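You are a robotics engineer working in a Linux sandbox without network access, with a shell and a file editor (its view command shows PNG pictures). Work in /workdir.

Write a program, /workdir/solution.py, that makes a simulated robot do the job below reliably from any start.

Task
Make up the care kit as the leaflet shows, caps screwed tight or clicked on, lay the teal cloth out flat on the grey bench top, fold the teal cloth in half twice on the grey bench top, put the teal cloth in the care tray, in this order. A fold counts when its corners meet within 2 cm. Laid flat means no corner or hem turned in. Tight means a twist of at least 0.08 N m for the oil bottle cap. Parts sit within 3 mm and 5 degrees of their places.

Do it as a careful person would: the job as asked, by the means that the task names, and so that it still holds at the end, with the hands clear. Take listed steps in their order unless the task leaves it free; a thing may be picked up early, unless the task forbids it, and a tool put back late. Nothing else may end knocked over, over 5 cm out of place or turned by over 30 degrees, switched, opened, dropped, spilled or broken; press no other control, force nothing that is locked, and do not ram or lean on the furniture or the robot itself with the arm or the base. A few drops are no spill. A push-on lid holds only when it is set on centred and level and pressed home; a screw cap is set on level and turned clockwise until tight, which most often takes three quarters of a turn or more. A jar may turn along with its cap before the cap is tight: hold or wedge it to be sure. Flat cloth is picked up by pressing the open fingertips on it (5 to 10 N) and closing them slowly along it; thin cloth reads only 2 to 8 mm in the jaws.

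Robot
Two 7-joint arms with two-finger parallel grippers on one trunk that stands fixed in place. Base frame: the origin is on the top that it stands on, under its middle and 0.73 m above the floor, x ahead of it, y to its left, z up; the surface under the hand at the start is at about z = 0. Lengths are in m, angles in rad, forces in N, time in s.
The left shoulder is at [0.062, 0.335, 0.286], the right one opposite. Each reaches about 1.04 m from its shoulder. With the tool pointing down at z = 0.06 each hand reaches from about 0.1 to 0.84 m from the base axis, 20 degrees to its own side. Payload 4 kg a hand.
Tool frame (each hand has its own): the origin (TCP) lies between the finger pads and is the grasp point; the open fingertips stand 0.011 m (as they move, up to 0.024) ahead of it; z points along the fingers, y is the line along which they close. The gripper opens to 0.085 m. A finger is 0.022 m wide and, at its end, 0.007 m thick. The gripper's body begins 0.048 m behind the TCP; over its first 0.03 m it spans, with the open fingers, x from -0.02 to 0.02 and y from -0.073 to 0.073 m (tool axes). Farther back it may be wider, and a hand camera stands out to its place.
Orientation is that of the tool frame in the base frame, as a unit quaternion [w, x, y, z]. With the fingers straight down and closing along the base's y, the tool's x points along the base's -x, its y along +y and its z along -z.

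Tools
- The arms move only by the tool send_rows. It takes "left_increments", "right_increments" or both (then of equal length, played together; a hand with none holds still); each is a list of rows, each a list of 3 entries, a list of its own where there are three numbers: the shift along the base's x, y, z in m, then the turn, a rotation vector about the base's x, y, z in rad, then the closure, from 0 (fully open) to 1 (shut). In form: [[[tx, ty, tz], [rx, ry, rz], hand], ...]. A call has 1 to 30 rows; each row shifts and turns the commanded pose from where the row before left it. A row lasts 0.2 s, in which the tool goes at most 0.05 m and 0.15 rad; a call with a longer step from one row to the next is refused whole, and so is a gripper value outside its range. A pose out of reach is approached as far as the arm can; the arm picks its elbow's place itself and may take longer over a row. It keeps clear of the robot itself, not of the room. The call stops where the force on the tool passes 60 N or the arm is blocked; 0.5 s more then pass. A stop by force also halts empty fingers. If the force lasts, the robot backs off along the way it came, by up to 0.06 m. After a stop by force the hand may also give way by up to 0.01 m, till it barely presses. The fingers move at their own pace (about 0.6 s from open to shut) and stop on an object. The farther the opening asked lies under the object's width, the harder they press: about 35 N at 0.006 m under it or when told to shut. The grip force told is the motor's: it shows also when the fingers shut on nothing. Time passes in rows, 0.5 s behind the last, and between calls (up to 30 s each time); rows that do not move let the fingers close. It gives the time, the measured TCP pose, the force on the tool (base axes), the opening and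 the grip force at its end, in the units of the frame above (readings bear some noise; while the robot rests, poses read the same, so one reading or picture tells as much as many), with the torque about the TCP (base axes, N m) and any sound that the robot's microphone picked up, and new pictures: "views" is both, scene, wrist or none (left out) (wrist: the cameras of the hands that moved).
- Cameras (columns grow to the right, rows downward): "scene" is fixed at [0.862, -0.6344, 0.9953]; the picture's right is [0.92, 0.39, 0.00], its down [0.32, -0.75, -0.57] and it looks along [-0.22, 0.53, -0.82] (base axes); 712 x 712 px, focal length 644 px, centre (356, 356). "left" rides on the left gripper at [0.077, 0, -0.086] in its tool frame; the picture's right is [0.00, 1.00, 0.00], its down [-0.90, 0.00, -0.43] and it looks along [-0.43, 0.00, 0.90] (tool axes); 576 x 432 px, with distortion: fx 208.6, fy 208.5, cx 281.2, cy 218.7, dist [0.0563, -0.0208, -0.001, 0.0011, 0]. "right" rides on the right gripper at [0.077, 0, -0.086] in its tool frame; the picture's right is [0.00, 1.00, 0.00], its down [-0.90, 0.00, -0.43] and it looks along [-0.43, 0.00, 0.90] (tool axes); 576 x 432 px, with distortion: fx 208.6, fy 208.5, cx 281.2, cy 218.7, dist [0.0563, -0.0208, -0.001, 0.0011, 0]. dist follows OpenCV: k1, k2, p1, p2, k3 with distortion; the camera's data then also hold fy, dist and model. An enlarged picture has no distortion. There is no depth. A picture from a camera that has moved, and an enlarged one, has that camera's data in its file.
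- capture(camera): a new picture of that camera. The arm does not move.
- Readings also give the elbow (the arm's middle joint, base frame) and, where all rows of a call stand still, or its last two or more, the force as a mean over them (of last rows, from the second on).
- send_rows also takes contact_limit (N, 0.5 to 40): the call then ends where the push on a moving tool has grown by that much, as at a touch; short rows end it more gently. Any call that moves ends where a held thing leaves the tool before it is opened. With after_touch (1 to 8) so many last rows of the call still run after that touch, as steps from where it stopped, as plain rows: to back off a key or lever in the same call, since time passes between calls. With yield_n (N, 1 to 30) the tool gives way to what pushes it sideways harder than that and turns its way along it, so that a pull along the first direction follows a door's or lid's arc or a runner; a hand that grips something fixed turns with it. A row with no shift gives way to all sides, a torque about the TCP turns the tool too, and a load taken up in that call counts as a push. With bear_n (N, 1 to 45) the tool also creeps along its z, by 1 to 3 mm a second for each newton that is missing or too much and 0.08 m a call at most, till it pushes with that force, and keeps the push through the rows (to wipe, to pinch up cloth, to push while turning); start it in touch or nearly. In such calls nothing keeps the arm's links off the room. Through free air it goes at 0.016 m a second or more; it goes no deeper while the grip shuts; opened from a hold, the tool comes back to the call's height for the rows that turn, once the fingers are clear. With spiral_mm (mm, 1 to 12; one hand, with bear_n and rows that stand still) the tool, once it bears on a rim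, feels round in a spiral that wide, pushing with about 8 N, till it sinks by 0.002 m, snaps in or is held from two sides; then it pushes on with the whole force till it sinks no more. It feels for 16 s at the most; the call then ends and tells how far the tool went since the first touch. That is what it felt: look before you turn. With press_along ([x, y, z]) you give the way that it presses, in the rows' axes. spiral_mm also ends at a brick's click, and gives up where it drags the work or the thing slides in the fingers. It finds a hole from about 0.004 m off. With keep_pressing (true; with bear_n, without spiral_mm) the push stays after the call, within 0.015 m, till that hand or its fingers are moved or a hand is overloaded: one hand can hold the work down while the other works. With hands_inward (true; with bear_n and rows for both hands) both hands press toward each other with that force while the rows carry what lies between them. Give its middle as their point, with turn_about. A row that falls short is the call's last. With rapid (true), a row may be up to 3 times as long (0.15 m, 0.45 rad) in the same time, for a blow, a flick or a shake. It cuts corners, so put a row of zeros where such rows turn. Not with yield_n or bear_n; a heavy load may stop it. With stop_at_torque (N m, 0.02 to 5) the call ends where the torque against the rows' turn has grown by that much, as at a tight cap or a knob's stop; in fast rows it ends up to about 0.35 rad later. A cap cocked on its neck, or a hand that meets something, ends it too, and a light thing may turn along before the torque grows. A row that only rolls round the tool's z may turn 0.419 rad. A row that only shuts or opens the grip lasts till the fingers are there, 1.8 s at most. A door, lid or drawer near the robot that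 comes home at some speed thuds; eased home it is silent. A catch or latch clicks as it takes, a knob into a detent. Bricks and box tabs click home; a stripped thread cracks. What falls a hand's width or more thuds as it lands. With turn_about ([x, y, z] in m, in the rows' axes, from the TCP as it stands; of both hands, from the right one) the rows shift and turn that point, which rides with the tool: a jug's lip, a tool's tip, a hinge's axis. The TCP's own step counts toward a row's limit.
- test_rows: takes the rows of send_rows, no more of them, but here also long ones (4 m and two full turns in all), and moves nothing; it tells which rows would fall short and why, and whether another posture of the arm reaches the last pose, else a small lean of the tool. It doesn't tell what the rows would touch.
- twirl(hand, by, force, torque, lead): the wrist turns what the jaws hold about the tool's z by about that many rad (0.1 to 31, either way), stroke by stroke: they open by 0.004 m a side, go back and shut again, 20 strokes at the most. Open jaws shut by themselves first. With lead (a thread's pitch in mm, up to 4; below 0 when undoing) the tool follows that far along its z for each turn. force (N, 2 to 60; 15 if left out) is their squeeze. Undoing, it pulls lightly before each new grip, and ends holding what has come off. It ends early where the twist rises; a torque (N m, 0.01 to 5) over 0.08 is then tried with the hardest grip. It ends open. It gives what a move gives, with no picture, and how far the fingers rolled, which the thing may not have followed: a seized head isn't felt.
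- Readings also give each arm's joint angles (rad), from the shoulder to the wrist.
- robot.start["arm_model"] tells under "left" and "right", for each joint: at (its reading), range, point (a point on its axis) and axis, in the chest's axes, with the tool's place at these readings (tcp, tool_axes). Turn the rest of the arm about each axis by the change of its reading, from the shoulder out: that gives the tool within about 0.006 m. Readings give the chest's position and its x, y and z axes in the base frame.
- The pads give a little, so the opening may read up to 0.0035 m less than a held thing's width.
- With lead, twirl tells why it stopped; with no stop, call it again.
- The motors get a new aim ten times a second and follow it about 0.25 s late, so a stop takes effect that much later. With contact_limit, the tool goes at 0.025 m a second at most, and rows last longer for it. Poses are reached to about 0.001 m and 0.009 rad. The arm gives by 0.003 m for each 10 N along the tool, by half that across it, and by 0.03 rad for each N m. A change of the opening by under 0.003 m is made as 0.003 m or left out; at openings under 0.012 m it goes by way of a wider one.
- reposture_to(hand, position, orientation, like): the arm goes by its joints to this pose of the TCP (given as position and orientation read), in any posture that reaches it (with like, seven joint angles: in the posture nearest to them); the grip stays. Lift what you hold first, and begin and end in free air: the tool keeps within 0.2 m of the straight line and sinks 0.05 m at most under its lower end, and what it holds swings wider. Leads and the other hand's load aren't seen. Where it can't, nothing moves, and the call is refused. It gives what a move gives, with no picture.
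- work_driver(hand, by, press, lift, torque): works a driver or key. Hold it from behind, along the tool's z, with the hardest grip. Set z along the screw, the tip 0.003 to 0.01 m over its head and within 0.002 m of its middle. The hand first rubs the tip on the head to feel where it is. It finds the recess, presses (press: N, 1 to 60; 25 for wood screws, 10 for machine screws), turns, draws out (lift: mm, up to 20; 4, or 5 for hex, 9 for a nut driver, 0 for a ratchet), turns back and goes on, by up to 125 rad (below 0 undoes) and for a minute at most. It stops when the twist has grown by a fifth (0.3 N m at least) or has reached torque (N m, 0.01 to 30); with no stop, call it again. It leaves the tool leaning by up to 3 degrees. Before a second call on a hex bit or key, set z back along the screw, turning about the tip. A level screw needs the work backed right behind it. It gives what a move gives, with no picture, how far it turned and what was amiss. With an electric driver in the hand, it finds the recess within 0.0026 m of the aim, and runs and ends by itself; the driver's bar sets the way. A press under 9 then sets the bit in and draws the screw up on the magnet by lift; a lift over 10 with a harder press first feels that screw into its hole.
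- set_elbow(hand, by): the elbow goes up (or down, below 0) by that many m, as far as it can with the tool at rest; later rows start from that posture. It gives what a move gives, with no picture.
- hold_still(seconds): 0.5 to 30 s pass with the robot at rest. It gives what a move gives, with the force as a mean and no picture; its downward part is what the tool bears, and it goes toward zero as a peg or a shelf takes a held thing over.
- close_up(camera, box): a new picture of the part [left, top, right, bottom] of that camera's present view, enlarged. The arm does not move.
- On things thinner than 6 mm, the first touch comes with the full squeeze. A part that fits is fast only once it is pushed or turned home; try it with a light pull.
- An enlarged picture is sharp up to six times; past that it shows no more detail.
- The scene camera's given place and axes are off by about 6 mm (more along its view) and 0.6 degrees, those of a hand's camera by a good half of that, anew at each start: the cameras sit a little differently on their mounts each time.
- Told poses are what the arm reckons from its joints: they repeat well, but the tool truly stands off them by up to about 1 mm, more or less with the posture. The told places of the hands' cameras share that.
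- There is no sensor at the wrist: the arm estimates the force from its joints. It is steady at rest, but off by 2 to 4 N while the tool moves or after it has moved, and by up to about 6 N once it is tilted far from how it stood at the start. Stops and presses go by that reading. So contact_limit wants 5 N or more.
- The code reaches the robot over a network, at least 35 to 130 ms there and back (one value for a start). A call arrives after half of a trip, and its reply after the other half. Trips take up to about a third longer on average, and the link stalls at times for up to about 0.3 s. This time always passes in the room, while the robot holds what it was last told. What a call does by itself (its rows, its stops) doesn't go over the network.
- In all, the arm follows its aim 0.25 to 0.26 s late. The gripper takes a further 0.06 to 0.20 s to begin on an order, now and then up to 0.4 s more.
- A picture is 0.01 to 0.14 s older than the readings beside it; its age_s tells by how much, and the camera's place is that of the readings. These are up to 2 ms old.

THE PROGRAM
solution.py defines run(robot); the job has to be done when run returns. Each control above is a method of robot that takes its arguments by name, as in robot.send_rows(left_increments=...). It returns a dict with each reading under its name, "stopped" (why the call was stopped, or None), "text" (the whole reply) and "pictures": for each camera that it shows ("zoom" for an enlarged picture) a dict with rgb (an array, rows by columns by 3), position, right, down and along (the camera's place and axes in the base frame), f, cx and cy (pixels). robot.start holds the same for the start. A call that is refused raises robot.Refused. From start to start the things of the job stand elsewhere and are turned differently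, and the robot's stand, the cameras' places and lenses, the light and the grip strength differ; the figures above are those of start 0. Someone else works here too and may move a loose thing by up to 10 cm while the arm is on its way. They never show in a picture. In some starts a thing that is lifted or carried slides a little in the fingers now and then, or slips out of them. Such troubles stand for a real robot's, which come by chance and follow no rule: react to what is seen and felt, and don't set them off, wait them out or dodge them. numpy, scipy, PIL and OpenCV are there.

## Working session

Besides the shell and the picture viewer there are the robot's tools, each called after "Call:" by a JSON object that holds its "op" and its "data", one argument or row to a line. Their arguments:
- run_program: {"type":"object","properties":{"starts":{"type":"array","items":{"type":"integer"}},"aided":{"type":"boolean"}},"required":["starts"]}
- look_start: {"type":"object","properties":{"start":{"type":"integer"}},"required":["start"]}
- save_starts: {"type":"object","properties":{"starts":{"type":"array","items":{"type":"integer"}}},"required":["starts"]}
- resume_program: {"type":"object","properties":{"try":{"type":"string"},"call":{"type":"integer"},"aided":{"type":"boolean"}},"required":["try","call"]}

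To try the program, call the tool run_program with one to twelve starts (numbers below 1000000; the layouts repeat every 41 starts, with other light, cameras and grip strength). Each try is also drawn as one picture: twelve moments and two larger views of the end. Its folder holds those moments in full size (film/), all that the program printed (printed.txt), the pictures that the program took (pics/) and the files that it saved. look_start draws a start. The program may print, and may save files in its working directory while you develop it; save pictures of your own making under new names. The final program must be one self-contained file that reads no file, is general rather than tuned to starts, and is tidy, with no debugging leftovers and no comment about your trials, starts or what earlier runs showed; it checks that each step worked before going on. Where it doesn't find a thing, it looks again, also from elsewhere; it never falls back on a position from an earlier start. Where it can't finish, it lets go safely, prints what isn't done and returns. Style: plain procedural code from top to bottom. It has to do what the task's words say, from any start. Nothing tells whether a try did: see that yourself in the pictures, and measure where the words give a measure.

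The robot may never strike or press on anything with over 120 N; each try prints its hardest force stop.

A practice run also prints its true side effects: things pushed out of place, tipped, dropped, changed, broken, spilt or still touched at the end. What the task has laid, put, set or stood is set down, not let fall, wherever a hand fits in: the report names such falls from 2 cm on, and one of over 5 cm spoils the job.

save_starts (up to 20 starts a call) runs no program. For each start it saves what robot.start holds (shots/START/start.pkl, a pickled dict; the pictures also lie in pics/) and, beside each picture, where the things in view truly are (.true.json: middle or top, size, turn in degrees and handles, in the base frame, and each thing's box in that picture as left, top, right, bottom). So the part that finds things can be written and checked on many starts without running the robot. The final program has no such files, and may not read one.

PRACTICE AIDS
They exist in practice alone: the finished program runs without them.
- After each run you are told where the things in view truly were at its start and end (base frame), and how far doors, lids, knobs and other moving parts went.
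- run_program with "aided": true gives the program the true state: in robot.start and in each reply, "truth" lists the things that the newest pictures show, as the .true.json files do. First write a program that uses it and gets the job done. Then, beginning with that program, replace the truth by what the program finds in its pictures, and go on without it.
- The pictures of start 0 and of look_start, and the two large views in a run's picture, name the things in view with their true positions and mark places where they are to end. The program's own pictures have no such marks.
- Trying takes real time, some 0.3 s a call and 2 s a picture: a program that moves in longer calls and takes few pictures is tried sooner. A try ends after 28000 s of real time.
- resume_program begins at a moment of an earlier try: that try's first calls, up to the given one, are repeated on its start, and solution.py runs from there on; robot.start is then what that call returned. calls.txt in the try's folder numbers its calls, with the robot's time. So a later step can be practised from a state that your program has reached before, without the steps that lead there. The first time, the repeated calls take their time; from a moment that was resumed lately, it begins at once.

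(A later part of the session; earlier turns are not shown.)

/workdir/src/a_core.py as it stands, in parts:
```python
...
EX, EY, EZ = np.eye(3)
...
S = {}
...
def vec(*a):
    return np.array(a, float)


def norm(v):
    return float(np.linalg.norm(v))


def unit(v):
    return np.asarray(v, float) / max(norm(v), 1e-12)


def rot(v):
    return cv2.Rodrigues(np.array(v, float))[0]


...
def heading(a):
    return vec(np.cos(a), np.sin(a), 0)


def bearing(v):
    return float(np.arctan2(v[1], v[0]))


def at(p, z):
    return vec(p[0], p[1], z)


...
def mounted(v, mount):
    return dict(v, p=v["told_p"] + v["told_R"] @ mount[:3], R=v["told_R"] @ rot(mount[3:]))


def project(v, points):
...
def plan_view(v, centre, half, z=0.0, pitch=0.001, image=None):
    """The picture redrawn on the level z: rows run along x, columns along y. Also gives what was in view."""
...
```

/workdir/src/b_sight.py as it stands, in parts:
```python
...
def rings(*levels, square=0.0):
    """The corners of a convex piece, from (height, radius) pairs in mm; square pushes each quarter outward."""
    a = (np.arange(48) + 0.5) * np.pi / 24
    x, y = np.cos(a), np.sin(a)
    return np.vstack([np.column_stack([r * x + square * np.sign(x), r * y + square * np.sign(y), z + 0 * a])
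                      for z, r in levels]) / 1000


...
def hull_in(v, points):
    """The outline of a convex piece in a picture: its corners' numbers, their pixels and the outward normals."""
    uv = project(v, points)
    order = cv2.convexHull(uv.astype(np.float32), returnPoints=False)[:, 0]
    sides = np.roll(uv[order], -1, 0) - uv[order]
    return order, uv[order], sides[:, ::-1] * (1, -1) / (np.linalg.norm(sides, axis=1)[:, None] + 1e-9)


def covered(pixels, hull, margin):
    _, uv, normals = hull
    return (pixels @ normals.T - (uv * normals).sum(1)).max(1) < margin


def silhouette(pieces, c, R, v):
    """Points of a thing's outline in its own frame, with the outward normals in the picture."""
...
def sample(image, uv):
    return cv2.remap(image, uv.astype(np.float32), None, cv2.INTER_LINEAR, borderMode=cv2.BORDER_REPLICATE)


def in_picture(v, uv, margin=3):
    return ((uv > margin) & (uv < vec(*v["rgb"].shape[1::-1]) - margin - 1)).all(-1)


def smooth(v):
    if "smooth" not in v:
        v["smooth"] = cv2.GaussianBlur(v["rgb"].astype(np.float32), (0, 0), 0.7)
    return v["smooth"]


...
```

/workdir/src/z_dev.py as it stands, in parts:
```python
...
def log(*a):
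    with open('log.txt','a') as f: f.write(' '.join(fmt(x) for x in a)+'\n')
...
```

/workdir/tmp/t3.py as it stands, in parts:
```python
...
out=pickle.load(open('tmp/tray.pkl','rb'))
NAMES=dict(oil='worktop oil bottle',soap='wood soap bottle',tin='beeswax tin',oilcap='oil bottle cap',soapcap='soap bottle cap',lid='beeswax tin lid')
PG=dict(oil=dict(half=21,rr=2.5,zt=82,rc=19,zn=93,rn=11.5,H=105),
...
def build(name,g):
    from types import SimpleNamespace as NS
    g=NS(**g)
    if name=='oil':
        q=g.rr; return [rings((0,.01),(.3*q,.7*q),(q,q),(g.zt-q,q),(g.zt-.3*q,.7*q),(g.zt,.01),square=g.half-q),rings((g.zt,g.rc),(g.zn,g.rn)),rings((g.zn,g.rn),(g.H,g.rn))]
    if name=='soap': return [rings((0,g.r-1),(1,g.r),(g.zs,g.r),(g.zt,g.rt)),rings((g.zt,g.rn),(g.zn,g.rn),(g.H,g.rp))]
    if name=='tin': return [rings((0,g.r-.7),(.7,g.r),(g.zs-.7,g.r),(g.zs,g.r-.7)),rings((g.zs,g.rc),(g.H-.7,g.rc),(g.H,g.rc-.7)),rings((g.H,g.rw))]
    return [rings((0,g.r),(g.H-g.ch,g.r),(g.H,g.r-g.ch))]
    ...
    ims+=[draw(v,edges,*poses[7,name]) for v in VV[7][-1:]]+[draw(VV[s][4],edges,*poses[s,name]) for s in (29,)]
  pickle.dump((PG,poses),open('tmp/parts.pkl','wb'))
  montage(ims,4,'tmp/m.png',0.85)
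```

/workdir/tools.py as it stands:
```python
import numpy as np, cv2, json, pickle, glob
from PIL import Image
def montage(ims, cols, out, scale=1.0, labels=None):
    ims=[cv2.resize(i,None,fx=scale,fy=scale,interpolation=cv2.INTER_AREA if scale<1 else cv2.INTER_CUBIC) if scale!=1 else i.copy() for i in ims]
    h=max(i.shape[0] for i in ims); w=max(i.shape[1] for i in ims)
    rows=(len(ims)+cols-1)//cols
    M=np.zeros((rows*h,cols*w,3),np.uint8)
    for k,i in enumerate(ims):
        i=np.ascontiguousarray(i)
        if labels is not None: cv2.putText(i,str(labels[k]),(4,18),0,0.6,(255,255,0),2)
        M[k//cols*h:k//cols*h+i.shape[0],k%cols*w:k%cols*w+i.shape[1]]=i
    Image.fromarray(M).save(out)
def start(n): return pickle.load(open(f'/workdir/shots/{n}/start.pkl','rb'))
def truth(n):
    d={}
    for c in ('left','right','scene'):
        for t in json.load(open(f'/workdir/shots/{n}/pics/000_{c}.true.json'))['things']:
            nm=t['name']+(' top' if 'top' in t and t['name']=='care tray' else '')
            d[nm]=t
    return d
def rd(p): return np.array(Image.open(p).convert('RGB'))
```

View /workdir/tmp/m.png

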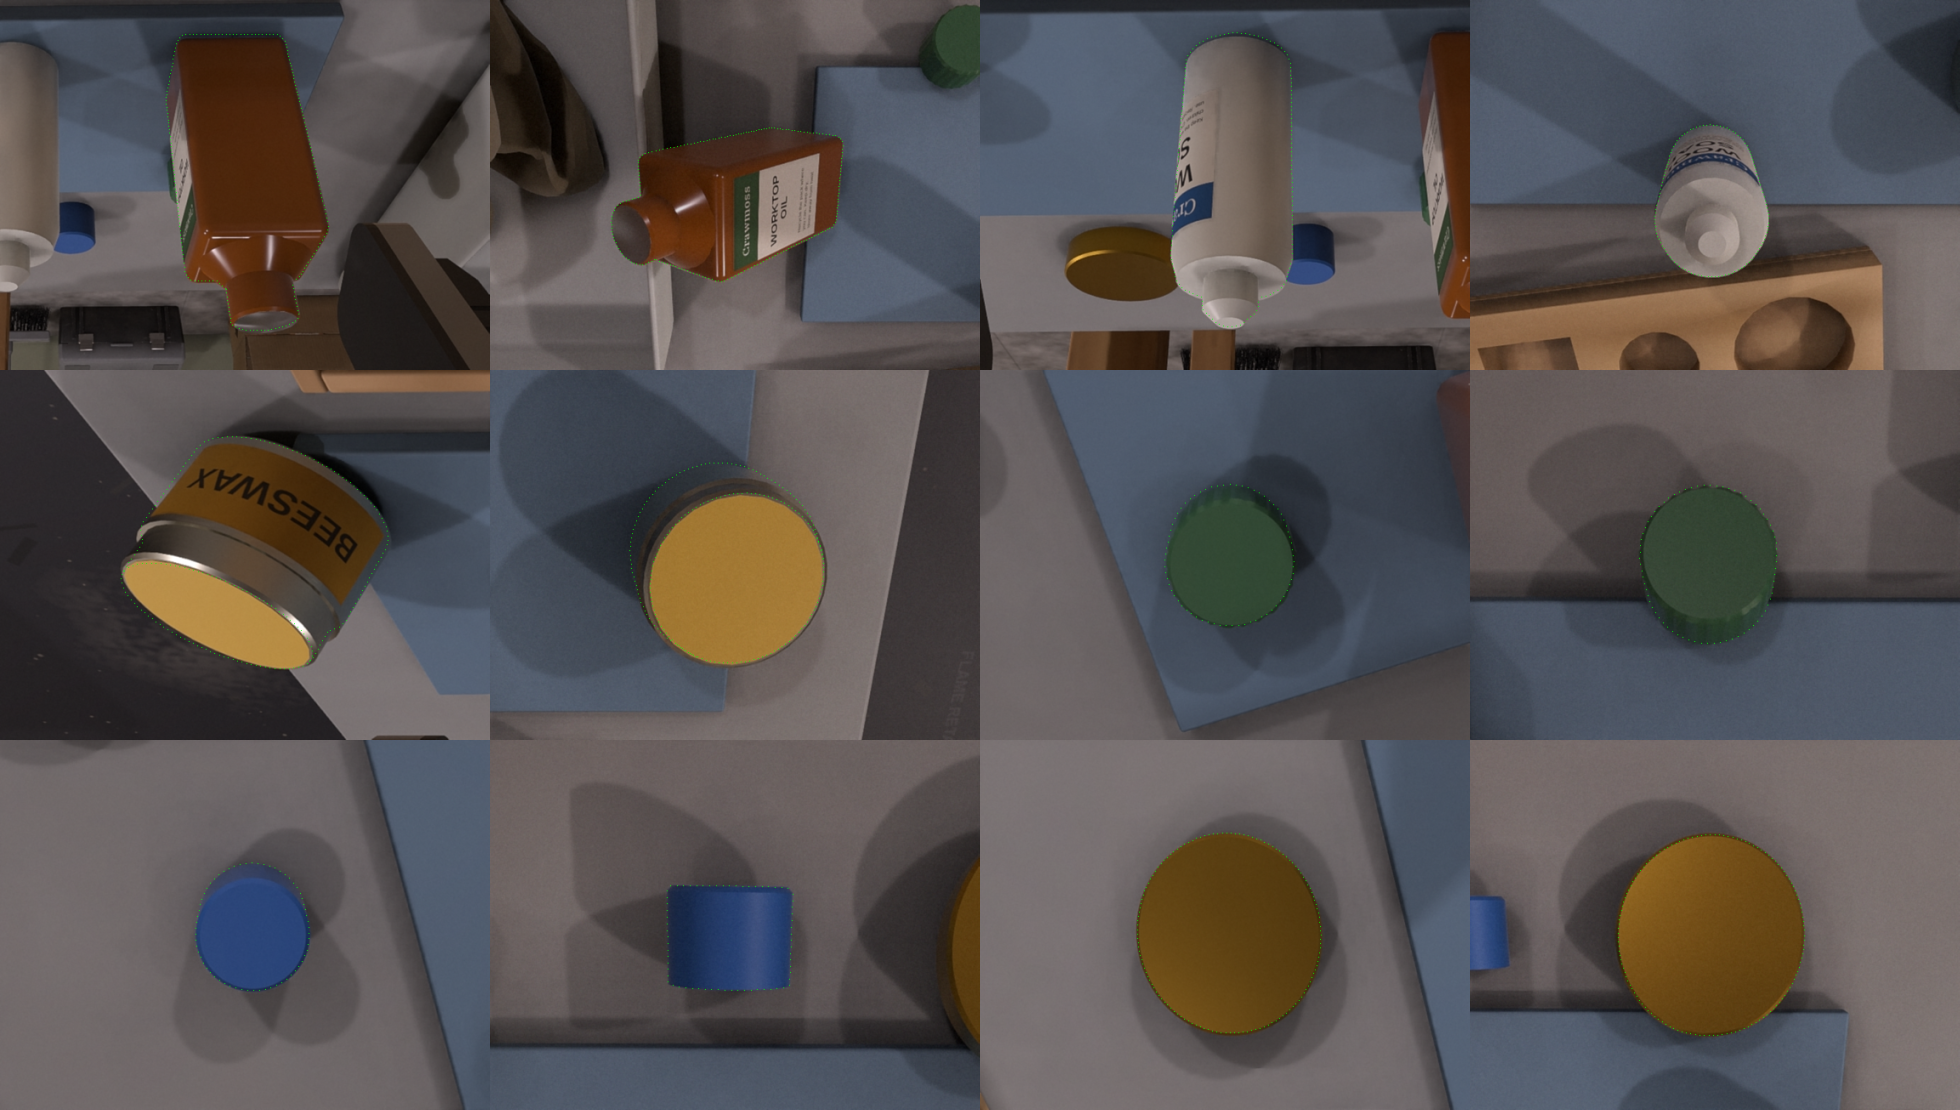

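```bash
cd /workdir && cat > tmp/t4.py <<'E'
src=open('tmp/t3.py').read(); exec(src[:src.index('if 1:')])
PG,poses=pickle.load(open('tmp/parts.pkl','rb'))
data={n:[] for n in list(NAMES)+['wax','rest','tray']}
for s in STARTS:
    V=[mounted(lv(s,k),out[s][2]) for k in range(1,5)]
    meds=[]
    for v in V:
        flat,seen=plan_view(v,vec(.55,.45,0),.18,pitch=.004,image=smooth(v)); px=flat[seen]
        for it in range(1):
            ch=np.log((px[:,0]+2)/(px[:,2]+2))
        meds.append(px)
    px=np.vstack(meds); ch=np.log((px[:,0]+2)/(px[:,2]+2)); k=abs(ch-np.median(ch))<.06
    white=np.median(px[k],0); print(s,white,k.mean(),[np.round(np.percentile(m[abs(np.log((m[:,0]+2)/(m[:,2]+2))-np.median(ch))<.06][:,1],(50,90,99))/white[1],2).tolist() for m in meds])
    for v in V:
        img=(smooth(v)+2)/(white+2); rest=np.zeros(img.shape[:2],np.uint8)
        cv2.fillConvexPoly(rest,project(v,[(.39,.15,0),(.72,.15,0),(.72,.69,0),(.39,.69,0)]).astype(np.int32),1)
        for n in NAMES:
            m=np.zeros(img.shape[:2],np.uint8); c,R=poses[s,n]
            for pc in build(n,PG[n]): cv2.fillConvexPoly(m,hull_in(v,c+pc@R.T)[1].round().astype(np.int32),1)
            rest[cv2.dilate(m,np.ones((5,5)))>0]=0
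            if n=='tin':
                m2=0*m; cv2.fillConvexPoly(m2,hull_in(v,c+build(n,PG[n])[2]@R.T)[1].round().astype(np.int32),1); data['wax'].append(img[cv2.erode(m2,np.ones((3,3)))>0]); m[m2>0]=0
            data[n].append(img[cv2.erode(m,np.ones((3,3)))>0])
        data['rest'].append(img[rest>0][::10])
W=600; P=np.full((W,2*W,3),255,np.uint8)
cols=dict(rest=(170,170,170),oil=(200,60,0),soap=(255,0,255),tin=(0,200,200),wax=(255,200,0),oilcap=(0,150,0),soapcap=(0,0,255),lid=(90,70,0))
for n,col in cols.items():
    d=np.vstack(data[n]); d=d[::max(1,len(d)//(20000 if n=='rest' else 2500))]
    a,b,l=np.log(d[:,0]/d[:,1]),np.log(d[:,2]/d[:,1]),np.log(d[:,1])
    print(n,'a',np.percentile(a,(5,25,50,75,95)).round(2),'b',np.percentile(b,(5,25,50,75,95)).round(2),'l',np.percentile(l,(5,25,50,75,95)).round(2))
    for x,y,z in zip(a,b,l):
        cv2.circle(P,(int(300+x*200),int(200-y*200)),1,col,-1); cv2.circle(P,(int(W+300+z*200),int(200-y*200)),1,col,-1)
for t in np.arange(-1.5,1.6,.5):
    for o in (0,W): cv2.line(P,(int(o+300+t*200),0),(int(o+300+t*200),W),(0,0,0),1)
    cv2.line(P,(0,int(200-t*200)),(2*W,int(200-t*200)),(0,0,0),1)
Image.fromarray(P).save('tmp/m.png')
E
time python3 tmp/t4.py
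```

```text
1 [109.83847   98.66735   98.413055] 0.4214506172839506 [[1.0, 1.05, 1.56], [1.01, 1.05, 1.57], [0.99, 1.03, 1.56], [1.0, 1.05, 1.57]]
3 [108.65372  103.41225  108.870445] 0.3883333333333333 [[0.99, 1.14, 1.3], [1.08, 1.24, 1.56], [1.01, 1.13, 1.42], [0.96, 1.07, 1.47]]
7 [103.561966  96.85444   97.12656 ] 0.4067901234567901 [[0.95, 1.15, 1.41], [1.0, 1.17, 1.49], [1.01, 1.18, 1.52], [1.02, 1.19, 1.71]]
8 [122.59741 111.84031 108.08507] 0.5439814814814815 [[1.01, 1.11, 1.54], [0.99, 1.07, 1.51], [1.03, 1.1, 1.58], [0.98, 1.05, 1.55]]
12 [135.87727  121.689064 115.57175 ] 0.5476851851851852 [[0.99, 1.07, 1.3], [1.16, 1.23, 1.48], [1.03, 1.1, 1.36], [0.94, 1.01, 1.19]]
13 [130.92096  114.41786  105.959915] 0.517962962962963 [[1.04, 1.19, 1.33], [0.96, 1.09, 1.25], [1.06, 1.21, 1.4], [1.01, 1.14, 1.31]]
16 [94.503494 93.01698  95.5128  ] 0.3751851851851852 [[0.96, 1.16, 1.58], [0.98, 1.16, 1.63], [1.04, 1.22, 1.83], [1.01, 1.22, 1.27]]
18 [123.35844 114.98693 115.68645] 0.4251234567901235 [[0.93, 1.04, 1.21], [1.03, 1.13, 1.42], [1.09, 1.21, 1.49], [0.98, 1.08, 1.39]]
29 [114.82274 104.44922 102.60871] 0.43089506172839503 [[1.01, 1.14, 1.29], [0.97, 1.08, 1.29], [1.02, 1.11, 1.42], [1.0, 1.09, 1.4]]
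rest a [-0.19 -0.    0.01  0.2   0.25] b [-0.36 -0.3  -0.    0.01  0.17] l [-0.58 -0.16 -0.01  0.08  0.18]
oil a [-0.05  0.08  0.4   0.56  0.62] b [-1.16 -0.77 -0.37 -0.07 -0.01] l [-1.05 -0.84 -0.68 -0.39  0.44]
soap a [-0.04 -0.01 -0.    0.01  0.06] b [-0.1  -0.04 -0.03 -0.02  0.03] l [-0.31  0.01  0.21  0.38  0.55]
tin a [-0.19 -0.11  0.    0.17  0.34] b [-1.01 -0.33 -0.06  0.04  0.1 ] l [-1.   -0.76 -0.64 -0.54 -0.28]
wax a [0.14 0.18 0.19 0.2  0.22] b [-0.81 -0.78 -0.68 -0.57 -0.42] l [0.12 0.17 0.22 0.33 0.43]
oilcap a [-0.46 -0.4  -0.36 -0.31 -0.13] b [-0.35 -0.3  -0.26 -0.22 -0.09] l [-0.96 -0.47 -0.37 -0.28 -0.15]
soapcap a [-0.55 -0.5  -0.43 -0.33 -0.21] b [0.34 0.45 0.5  0.53 0.57] l [-1.26 -0.61 -0.36 -0.26 -0.17]
lid a [0.11 0.24 0.27 0.29 0.31] b [-1.25 -1.16 -1.1  -1.01 -0.66] l [-0.84 -0.48 -0.37 -0.07  0.53]
real	0m0.908s
user	0m1.020s
sys	0m0.088s
```

View /workdir/tmp/m.png

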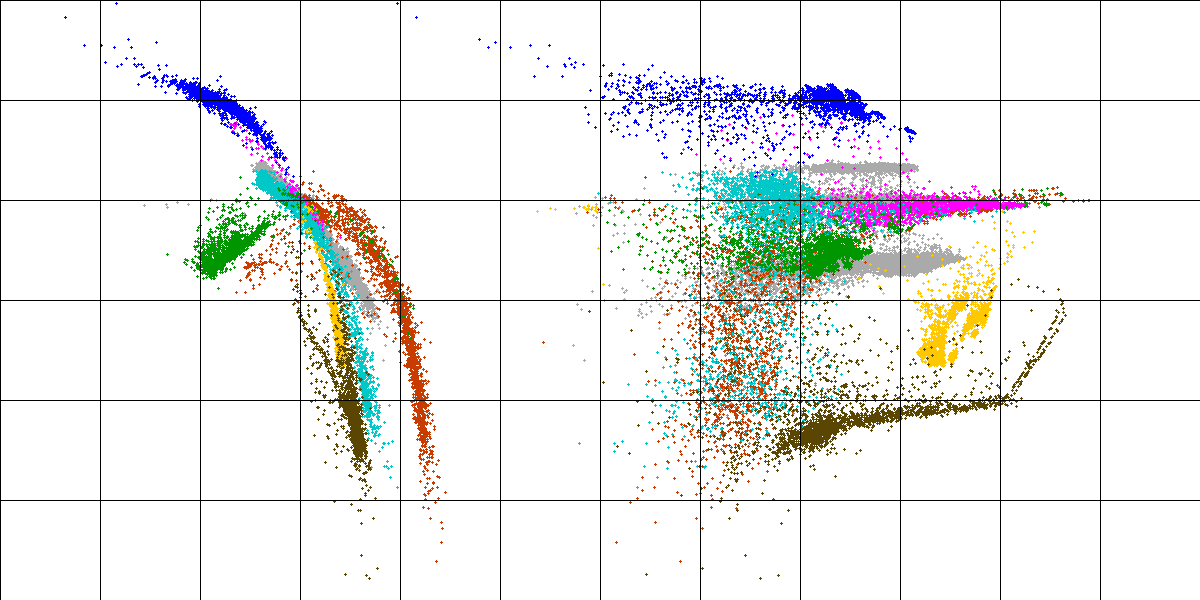

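```bash
cd /workdir && cat > src/b_things.py <<'E'


# ---------------------------------------------------------------- the things and where they are

OIL, SOAP, TIN, OIL_CAP, SOAP_CAP, LID = NAMES = (
    "oil bottle", "soap bottle", "tin", "oil bottle cap", "soap bottle cap", "tin lid")
PIECES = {
    OIL: [rings((0, 0.1), (1.2, 2.8), (4, 4), (81, 4), (83.7, 2.8), (84.9, 0.1), square=16.9),
          rings((84.9, 17.7), (93.2, 10.7)), rings((93.2, 10.7), (105.2, 10.7))],
    SOAP: [rings((0, 17), (1, 18), (72.4, 18), (79.3, 16.1)), rings((79.3, 8), (88.4, 8), (92.4, 4.1))],
    TIN: [rings((0, 26.4), (0.7, 27.1), (26.3, 27.1), (27, 26.4)), rings((39.9, 24.15))],
    OIL_CAP: [rings((0, 14.35), (16.1, 14.35), (16.7, 13.8))],
    SOAP_CAP: [rings((0, 13), (18.1, 13), (18.8, 12.3))],
    LID: [rings((0, 27.2), (12.8, 27.2), (13.4, 26.7))]}
HEIGHT = {name: pieces[-1][:, 2].max() for name, pieces in PIECES.items()}
RADIUS = {name: pieces[0][:, 0].max() for name, pieces in PIECES.items()}
POCKET = {OIL: vec(-0.06416, 0.09705, 0.006), SOAP: vec(-0.00506, 0.09705, 0.006), TIN: vec(0.05798, 0.09705, 0.006)}
CLOSES = {OIL_CAP: OIL, SOAP_CAP: SOAP, LID: TIN}
RIM = 0.0244
GOODS = vec(0.55, 0.42, 0)


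def tray_lines():
    """Points on the tray's upper edges: place, direction, the way that the face under it looks, that face's height."""
    lines = []
    straight = [((-97, -135), (97, -135), 30, 30), ((91, -129.4), (-91, -129.4), 30, 24),
                ((97, 135), (-97, 135), 24.4, 24), ((-91, 59.2), (91, 59.2), 24.4, 18),
                ((98.9, -133), (98.9, 56), 30, 30), ((93.3, 56), (93.3, -127), 30, 24),
                ((-98.9, 56), (-98.9, -133), 30, 30), ((-93.3, -127), (-93.3, 56), 30, 24),
                ((98.9, 63), (98.9, 133), 24.4, 24), ((-98.9, 133), (-98.9, 63), 24.4, 24)]
    for name, radius, count in ((OIL, 30.68, 4), (SOAP, 18.7, 40), (TIN, 27.7, 60)):
        corners = [1000 * POCKET[name] + radius * heading(-(k + 0.5) * 2 * np.pi / count) for k in range(count + 1)]
        straight += [(a, b, 24.4, 18) for a, b in zip(corners, corners[1:])]
    for a, b, z, depth in straight:
        a, b = at(a, z) / 1000, at(b, z) / 1000
        n = round(norm(b - a) / 0.003)
        lines += [np.r_[a + (b - a) * (k + 0.5) / n, unit(b - a), np.cross(unit(b - a), EZ), depth / 1000] for k in range(n)]
    return np.array(lines)


TRAY_LINES = tray_lines()


def unhidden(points, v, things):
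    """Which points lie clear of these things' outlines in the picture."""
    keep, uv = np.ones(len(points), bool), project(v, points)
    for name, (c, R) in things.items():
        if (c - v["p"]) @ v["R"][:, 2] > 0.02:
            keep &= ~covered(uv, hull_in(v, c + np.vstack(PIECES[name]) @ R.T), 3)
    return keep


def tray_edges(c, R, v):
    P = c + TRAY_LINES[:, :3] @ R.T
    uv = project(v, P)
    way = project(v, P + 0.001 * TRAY_LINES[:, 3:6] @ R.T) - uv
    normals = way[:, ::-1] * (1, -1) / (np.linalg.norm(way, axis=1)[:, None] + 1e-9)
    face_shows = ((v["p"] - P) * (TRAY_LINES[:, 6:9] @ R.T)).sum(1) > 0
    face_width = abs(((project(v, P - TRAY_LINES[:, 9:] * EZ) - uv) * normals).sum(1))
    keep = (~face_shows | (face_width > 5)) & unhidden(P, v, S["things"])
    return TRAY_LINES[keep, :3], normals[keep]


def edges_of(name, above=-1.0):
    """The outline of a part, less what lies under the height above or behind a part nearer to the camera."""
    def edges(c, R, v):
        P, normals = silhouette(PIECES[name], c, R, v)
        world = c + P @ R.T
        far = norm(middle_of(name, c, R) - v["p"])
        nearer = {n: pose for n, pose in S["things"].items() if n != name and norm(middle_of(n, *pose) - v["p"]) < far}
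        keep = (world[:, 2] > above) & unhidden(world, v, nearer)
        return P[keep], normals[keep]
    return edges


def middle_of(name, c, R):
    return c + R[:, 2] * HEIGHT[name] / 2


def set_white(views):
    """Takes the commonest colour on the bench as this camera's grey."""
    plans = [plan_view(v, vec(0.55, v["p"][1], 0), 0.17, pitch=0.004, image=smooth(v) + 2) for v in views]
    colours = np.vstack([flat[seen] for flat, seen in plans])
    warmth = np.log(colours[:, 0] / colours[:, 2])
    counts, bounds = np.histogram(warmth, 200, (-1, 1))
    common = bounds[np.argmax(ndimage.gaussian_filter1d(counts * 1.0, 1.5))] + 0.005
    S[views[0]["camera"]]["white"] = np.median(colours[abs(warmth - common) < 0.04], 0)


def tinted(v, name):
    """Where the picture shows the colour of a thing."""
    if "tints" not in v:
        r, light, b = np.moveaxis(np.log((smooth(v) + 2) / S[v["camera"]]["white"]), -1, 0)
        red, blue = r - light, b - light
        around = cv2.medianBlur(np.ascontiguousarray(v["rgb"][..., 1]), int(0.1 * min(v["f"], 1200)) * 2 + 1)
        amber = red > np.minimum(0.11 - 0.55 * np.minimum(blue, 0), 0.44)
        yellow = (blue < -0.1 - 1.7 * red) & (blue < -0.35) & (red > 0.03) & (red < 0.32)
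        gold = yellow & (blue < -0.9 + 0.5 * np.maximum(light - 0.4, 0))
        v["tints"] = {
            OIL: amber, TIN: yellow & ~gold & (light > 0), LID: gold,
            SOAP: (abs(red) < 0.06) & (abs(blue + 0.02) < 0.07) & (smooth(v)[..., 1] > 1.17 * around),
            OIL_CAP: (red < -0.17) & (blue < -0.13) & (blue < 0.35 * red), SOAP_CAP: (blue > 0.3) & (red < -0.15),
            "tray": (red > 0.1) & (blue < -0.15) & ~amber & ~yellow,
            "board": (red < -0.09) & (red > -0.27) & (blue > 0.08) & (blue < 0.26),
            "cloth": (red < -0.24) & (abs(blue) < 0.26) & (blue > 0.35 * red) & (blue < -0.4 * red) & (light > -2.3)}
    return v["tints"][name].astype(np.float32)


def rectangle(views, name, z):
    """The middle of the largest patch of a colour at the height z, and the heading of its long sides."""
    plans = [plan_view(v, vec(0.55, 0.35, 0), 0.42, z, 0.002, tinted(v, name)) for v in views]
    share = sum(flat for flat, _ in plans) / np.maximum(sum(seen * 1.0 for _, seen in plans), 1)
    mask = cv2.morphologyEx((share > 0.55).astype(np.uint8), cv2.MORPH_OPEN, np.ones((3, 3), np.uint8))
    mask[:100], mask[310:] = 0, 0
    mask = cv2.morphologyEx(mask, cv2.MORPH_CLOSE, np.ones((9, 9), np.uint8))
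    contours, _ = cv2.findContours(mask, cv2.RETR_EXTERNAL, cv2.CHAIN_APPROX_NONE)
    if not contours:
        return None
    middle, (a, b), angle = cv2.minAreaRect(np.ascontiguousarray(max(contours, key=cv2.contourArea)[..., ::-1]))
    return vec(0.131, -0.069, 0) + 0.002 * at(middle, 0), np.radians(angle + 90 * (b > a))


def find_tray(views, calibrate=False):
    rough = rectangle(views, "tray", 0.025)
    if rough is None:
        return False
    loose = [0.02, 0.02, 0.001, 1e-4, 1e-4, 0.1]
    tries = [fit(tray_edges, rough[0], rot(EZ * (rough[1] + k * np.pi / 2)), views, (0.012, 0.008, 0.005, 0.004, 0.003), loose)
             for k in range(4)]
    c, R, seen, mount = max(tries, key=lambda t: t[2])
    camera = S[views[0]["camera"]]
    c, R, seen, mount = fit(tray_edges, at(c, 0), R, views, (0.005, 0.004, 0.003, 0.002, 0.001, 0.001, 0.0005), loose,
                            mount=np.zeros(6) if calibrate else None)
    trace("TRAY", c, bearing(R[:, 0]), seen, [t[2] for t in tries], mount)
    if seen < 0.45:
        return False
    if calibrate:
        camera["mount"] = mount
        views[:] = [mounted(v, mount) for v in views]
    S["tray"] = c, rot(EZ * bearing(R[:, 0]))
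    return True


def likely_places(views, name, count):
    """The places where the views agree best on a patch of the part's colour."""
    points = np.stack(np.meshgrid(np.arange(0.345, 0.765, 0.005), np.arange(0.0, 0.76, 0.005),
                                  np.arange(0.01, 0.125, 0.008), indexing="ij"), -1).reshape(-1, 3)
    votes, voters = np.zeros(len(points)), np.zeros(len(points))
    for v in views:
        mask = tinted(v, name)
        for other, (c, R) in S["things"].items():
            if other != name:
                cv2.fillConvexPoly(mask, hull_in(v, c + np.vstack(PIECES[other]) @ R.T)[1].round().astype(np.int32), 0)
        size = 0.5 * RADIUS[name] * v["f"] / (v["p"][2] - 0.03)
        uv = project(v, points)
        inside = in_picture(v, uv) & ((points - v["p"]) @ v["R"][:, 2] > 0.05)
        column, row = uv[inside].round().astype(int).T
        votes[inside] += np.sqrt(np.maximum(cv2.GaussianBlur(mask, (0, 0), size), 0))[row, column]
        voters += inside
    votes, places = votes / np.maximum(voters, len(views) - 0.5), []
    while len(places) < count and votes.max() > 0.3:
        places.append(points[votes.argmax()])
        votes[np.linalg.norm((points - places[-1]) * (1, 1, 0.4), axis=1) < 0.035] = 0
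    return places


def colour_fit(name, c, R, views):
    """How much more of the part's colour lies just inside its outline than just outside."""
    gains = []
    for v in views:
        P, normals = edges_of(name)(c, R, v) if name != TIN else silhouette(PIECES[TIN][1:], c, R, v)
        uv = project(v, c + P @ R.T)
        keep = in_picture(v, uv)
        if keep.sum() > 5:
            across = np.array([-0.002, 0.002])[:, None] * v["f"] / norm(c - v["p"])
            gains.append(sample(tinted(v, name), uv[keep, None] + across * normals[keep, None]) @ (1, -1))
    return float(np.concatenate(gains).mean()) if gains else 0.0


def fit_part(name, c, R, views, reaches, shift=0.01, tilt=0.3, rise=None):
    loose = [shift, shift, rise or shift, tilt, tilt, 0.4 if name == OIL else 1e-4]
    c, R, seen, _ = fit(edges_of(name), c, R, views, reaches, loose)
    return c, R, seen + 0.5 * colour_fit(name, c, R, views)


def find_part(name, views):
    """Tries the part standing, leaning and lying at the places of its colour, and keeps the best fit."""
    S["things"].pop(name, None)
    tilts = (0.8, np.pi / 2) if name in (OIL, SOAP) else (np.pi / 2,)
    stances = [rot(EZ * yaw) for yaw in ((0, 0.5, 1) if name == OIL else (0,))]
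    others = [rot(EZ * a) @ rot(EY * tilt) for tilt in tilts for a in np.arange(12) * np.pi / 6]
    shows = HEIGHT[name] * {OIL: 0.5, SOAP: 0.6, TIN: 1.0}.get(name, 0.7)
    best = (None, None, 0.0)
    for axes in (stances, others):
        for place in likely_places(views, name, 3):
            tries = []
            for R in axes:
                c = place - shows * R[:, 2]
                c = c - EZ * ((c + PIECES[name][0] @ R.T)[:, 2].min() - 0.004) * (place[2] < shows + 0.04)
                if name != SOAP:
                    edges = edges_of(name) if name != TIN else lambda c, R, v: silhouette(PIECES[TIN][1:], c, R, v)
                    c, R, _, _ = fit(edges, c, R, views, (0.014, 0.008), [0.015] * 3 + [0.2, 0.2, 0.4 if name == OIL else 1e-4],
                                     lambda v: 30 * tinted(v, name))
                tries.append(fit_part(name, c, R, views, (0.012, 0.008, 0.005, 0.003) if name == SOAP else (0.003,)))
            for c, R, _ in sorted(tries, key=lambda t: -t[2])[:3]:
                best = max(best, fit_part(name, c, R, views, (0.004, 0.003, 0.002, 0.001, 0.001)), key=lambda t: t[2])
            if best[2] > 0.95:
                break
        if best[2] > 0.95:
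            break
    trace("FOUND", name, best[2], *((best[0], best[1][:, 2]) if best[2] else ()))
    if best[2] > 0.55:
        S["things"][name] = best[:2]
    return name in S["things"]
E
cat > kv.py <<'E'
import pickle, glob, numpy as np, cv2, time
from tools import *
for f in ('a_core','b_sight','b_things'): exec(open(f'src/{f}.py').read())
def trace(*a): pass
def lv(s,k,run='014'):
    v=pickle.load(open(f'runs/{run}_start{s}/v{k:03d}.pkl','rb')); v['rgb']=rd(f'runs/{run}_start{s}/v{k:03d}.png'); return v
STARTS=(1,3,7,8,12,13,16,18,29)
TN={OIL:'worktop oil bottle',SOAP:'wood soap bottle',TIN:'beeswax tin',OIL_CAP:'oil bottle cap',SOAP_CAP:'soap bottle cap',LID:'beeswax tin lid'}
def draw(v,edges,c,R,img=None,col=(0,255,0)):
    img=v['rgb'].copy() if img is None else img
    P,n=edges(c,R,v)
    for u in project(v,c+P@R.T):
        if in_picture(v,u): img[int(round(u[1])),int(round(u[0]))]=col
    return img
E
cat > tmp/t5.py <<'E'
exec(open('kv.py').read())
L=[]
def trace(*a): L.append(a)
for s in STARTS:
    S.update(left={},right={},things={}); V=[lv(s,k) for k in range(1,5)]; T=lv(s,18)['truth']; t0=time.time()
    set_white(V); ok=find_tray(V,True); a=L[-1]
    print(s,ok,np.round(1000*(S['tray'][0]-at(T['care tray']['centre'],0)),1),round(a[3],2),np.round(a[4],2),np.round(1000*a[5],1),rectangle(V,'board',.008),T['care goods board']['centre'],'%.1fs'%(time.time()-t0))
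    for n in (OIL,TIN,LID,OIL_CAP,SOAP_CAP,SOAP):
        t0=time.time(); ok=find_part(n,V); t=T[TN[n]]
        if ok: c,R=S['things'][n]; print('   %-16s %.2f'%(n,L[-1][2]),np.round(1000*(middle_of(n,c,R)-t['centre']-S['tray'][0]+at(T['care tray']['centre'],0)),1),round(np.degrees(np.arccos(R[2,2])),1),t['tilt'],'%.1fs'%(time.time()-t0))
        else: print('   NOT',n,L[-1])
E
time python3 tmp/t5.py
```

```text
1 True [-0.6 -0.4  0. ] 0.98 [0.15 0.34 0.14 0.52] [ 0.6  0.5  1.2  1.2 -5.9  3.7] (array([0.559, 0.55 , 0.   ]), np.float64(3.141592653589793)) [0.56, 0.55, 0.004] 0.2s
   oil bottle       0.68 [-16.3  -0.3  13.9] 51.9 50 1.6s
   tin              1.22 [-0.   0.6  0.6] 0.5 0 0.1s
   tin lid          0.74 [0.3 2.5 3.5] 17.2 0 0.6s
   oil bottle cap   1.16 [0.2 0.6 0. ] 24.9 24 0.1s
   soap bottle cap  1.39 [-0.1  0.6 -0.2] 1.0 0 0.1s
   soap bottle      1.29 [-0.   0.4  0.3] 0.1 0 0.1s
3 True [0.8 0.2 0.3] 0.99 [0.09 0.81 0.08 0.32] [-1.  -1.7  5.1 -0.5  3.  -4.4] (array([0.56099994, 0.5       , 0.        ]), np.float64(0.0)) [0.56, 0.5, 0.004] 0.2s
   oil bottle       1.27 [ 0.1  0.3 -0.9] 0.1 0 0.2s
   tin              0.90 [1.4 0.8 1.1] 12.3 15 0.6s
   tin lid          0.87 [ 0.1  0.5 -0.1] 15.4 15 0.6s
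   oil bottle cap   1.15 [ 0.   0.5 -0.9] 2.7 0 0.1s
   soap bottle cap  1.42 [ 0.8  0.6 -0.9] 0.7 0 0.1s
   soap bottle      1.25 [ 0.3  0.2 -0. ] 0.1 0 0.1s
7 True [ 0.3 -0.5  0. ] 1.0 [0.08 0.46 0.09 0.35] [-1.   1.2  1.4 -1.9 -4.   7.9] (array([0.56099994, 0.5       , 0.        ]), np.float64(3.141592653589793)) [0.56, 0.5, 0.004] 0.2s
   oil bottle       1.30 [ 0.5  0.3 -0.2] 0.2 0 0.2s
   tin              0.96 [ 1.1 -1.2  1.7] 10.9 14 0.1s
   tin lid          0.97 [ 1.2 -0.1  0.2] 0.3 0 0.1s
   oil bottle cap   1.26 [ 0.8  0.9 -0.4] 2.6 0 0.1s
   soap bottle cap  1.36 [ 1.4  0.1 -0.3] 4.2 0 0.1s
   soap bottle      1.24 [0.7 0.1 0.6] 0.0 0 0.1s
8 True [-1.3 -0.4  0.1] 0.96 [0.09 0.3  0.09 0.75] [ 0.7 -1.8  0.9  0.5 -3.6  9.6] (array([0.559, 0.5  , 0.   ]), np.float64(3.141592653589793)) [0.56, 0.5, 0.004] 0.2s
   oil bottle       1.31 [-0.1  0.3 -0.1] 0.3 0 0.2s
   tin              1.31 [0.  0.2 0.8] 0.3 0 0.1s
   tin lid          1.06 [-0.2  0.   1.3] 14.2 15 0.1s
   oil bottle cap   1.36 [-0.2  0.5 -0. ] 1.6 0 0.1s
   soap bottle cap  1.43 [0.4 0.6 0.5] 1.5 0 0.1s
   soap bottle      0.93 [ 0.  13.3  0.8] 91.0 90 1.6s
12 True [-2.4 -0.9  0.1] 0.98 [0.07 0.27 0.08 0.46] [ 0.9 -4.2 -1.1 -2.5  0.6 -1.1] (array([0.54919199, 0.49499268, 0.        ]), np.float64(3.103150056412554)) [0.552, 0.497, 0.004] 0.2s
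   oil bottle       1.26 [ 0.8 -0.2 -1.3] 0.2 0 0.2s
   tin              0.77 [ 1.5  0.1 -0. ] 10.8 14 0.6s
   tin lid          0.82 [-0.  -0.2 -0. ] 3.5 0 0.6s
   oil bottle cap   1.21 [ 0.8 -0.2 -0.1] 0.4 0 0.1s
   soap bottle cap  1.39 [ 0.9  0.3 -1. ] 1.3 0 0.1s
   soap bottle      1.32 [0.6 0.1 0.5] 0.2 0 0.1s
13 True [ 1.2 -0.6  0.3] 0.97 [0.07 0.35 0.13 0.82] [-0.4 -1.5  5.3  3.  -1.1 -1.8] (array([0.561, 0.5  , 0.   ]), np.float64(3.141592653589793)) [0.56, 0.5, 0.004] 0.2s
   oil bottle       1.29 [-0.9 -0.  -0.3] 0.3 0 0.2s
   tin              1.28 [-0.8  0.1  0.9] 0.6 0 0.1s
   tin lid          0.95 [-1.  -0.2  1.4] 10.9 11 0.1s
   oil bottle cap   1.44 [-0.6 -0.8  1. ] 26.4 28 0.1s
   soap bottle cap  1.45 [-0.9  0.3 -0.1] 1.1 0 0.1s
   soap bottle      1.24 [-0.8 -0.1  0.7] 0.0 0 0.1s
16 True [-3.8  1.4  0.2] 0.65 [0.08 0.4  0.1  0.31] [-0.4 -0.2  3.6  0.2 -5.2 14.2] (array([0.56 , 0.497, 0.   ]), np.float64(3.141592653589793)) [0.56, 0.5, 0.004] 0.2s
   oil bottle       0.66 [ 5.2 -3.4  2.5] 5.3 0 1.6s
   NOT tin ('FOUND', 'tin', 0.5482953752790178, array([0.68853389, 0.47121854, 0.01639831]), array([ 0.23359187, -0.0229211 ,  0.97206454]))
   tin lid          0.59 [ 6.2 -6.2  8.1] 16.7 0 0.6s
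   oil bottle cap   0.61 [ 5.6 -6.2  7.2] 106.0 0 0.4s
   soap bottle cap  0.69 [ 3.4 -4.4 11.8] 2.9 0 0.4s
   NOT soap bottle ('FOUND', 'soap bottle', 0.45875535692487446, array([0.67554287, 0.5750676 , 0.0353647 ]), array([0.00992962, 0.99980584, 0.01702024]))
18 True [ 0.7 -2.3 -0.2] 0.62 [0.13 0.37 0.1  0.54] [ 0.6 -1.5 -3.1 -7.2 -3.9  4.9] (array([0.558, 0.5  , 0.   ]), np.float64(3.141592653589793)) [0.56, 0.5, 0.004] 0.2s
   oil bottle       0.68 [ -3.2   3.8 -11.4] 3.5 0 1.5s
   tin              0.64 [ 3.1  7.4 -9.7] 4.6 0 0.6s
   tin lid          0.60 [-0.6  4.7 -8.5] 14.6 0 0.6s
   oil bottle cap   0.63 [ -7.1   5.4 -11.9] 17.6 19 0.4s
   soap bottle cap  0.64 [ -2.8   8.3 -13.5] 111.7 0 0.5s
   soap bottle      0.65 [ 0.8  5.8 -8.5] 0.7 0 1.5s
29 True [-0.5 -0.2  0.1] 0.96 [0.07 0.38 0.09 0.86] [-0.5 -1.1  2.4 -0.2  2.4  1.2] (array([0.55899994, 0.5       , 0.        ]), np.float64(0.0)) [0.56, 0.5, 0.004] 0.2s
   oil bottle       1.11 [ 1.  -0.1  0.1] 39.5 40 0.8s
   tin              1.23 [ 1.2 -0.2 -0.2] 1.0 0 0.1s
   tin lid          0.97 [ 1.1 -0.1 -0.4] 9.6 10 0.1s
   oil bottle cap   1.37 [ 1.   0.  -0.3] 23.4 25 0.1s
   soap bottle cap  0.95 [ 0.9  0.1 -1.6] 17.8 90 0.1s
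   soap bottle      1.28 [ 0.7 -0.1  0.7] 0.2 0 0.1s
real	0m23.463s
user	0m32.251s
sys	0m0.651s
```

```bash
cd /workdir && cat > tmp/t6.py <<'E'
exec(open('kv.py').read())
ims=[]
for s,ks in ((1,(1,2,3,4)),(12,(1,2,3,4)),(16,(1,3)),(3,(2,4))):
    S.update(left={},right={},things={}); V=[lv(s,k) for k in range(1,5)]; set_white(V)
    for k in ks:
        v=V[k-1]; img=v['rgb']//3
        for n,col in ((OIL,(255,60,0)),(SOAP,(255,255,255)),(TIN,(255,255,0)),(LID,(255,0,255)),(OIL_CAP,(0,255,0)),(SOAP_CAP,(0,0,255)),('tray',(130,90,50)),('board',(60,90,130)),('cloth',(0,200,200))):
            img[tinted(v,n)>0]=col
        ims.append(img)
montage(ims,4,'tmp/m.png',0.8)
E
python3 tmp/t6.py
```

```text
(no output)
```

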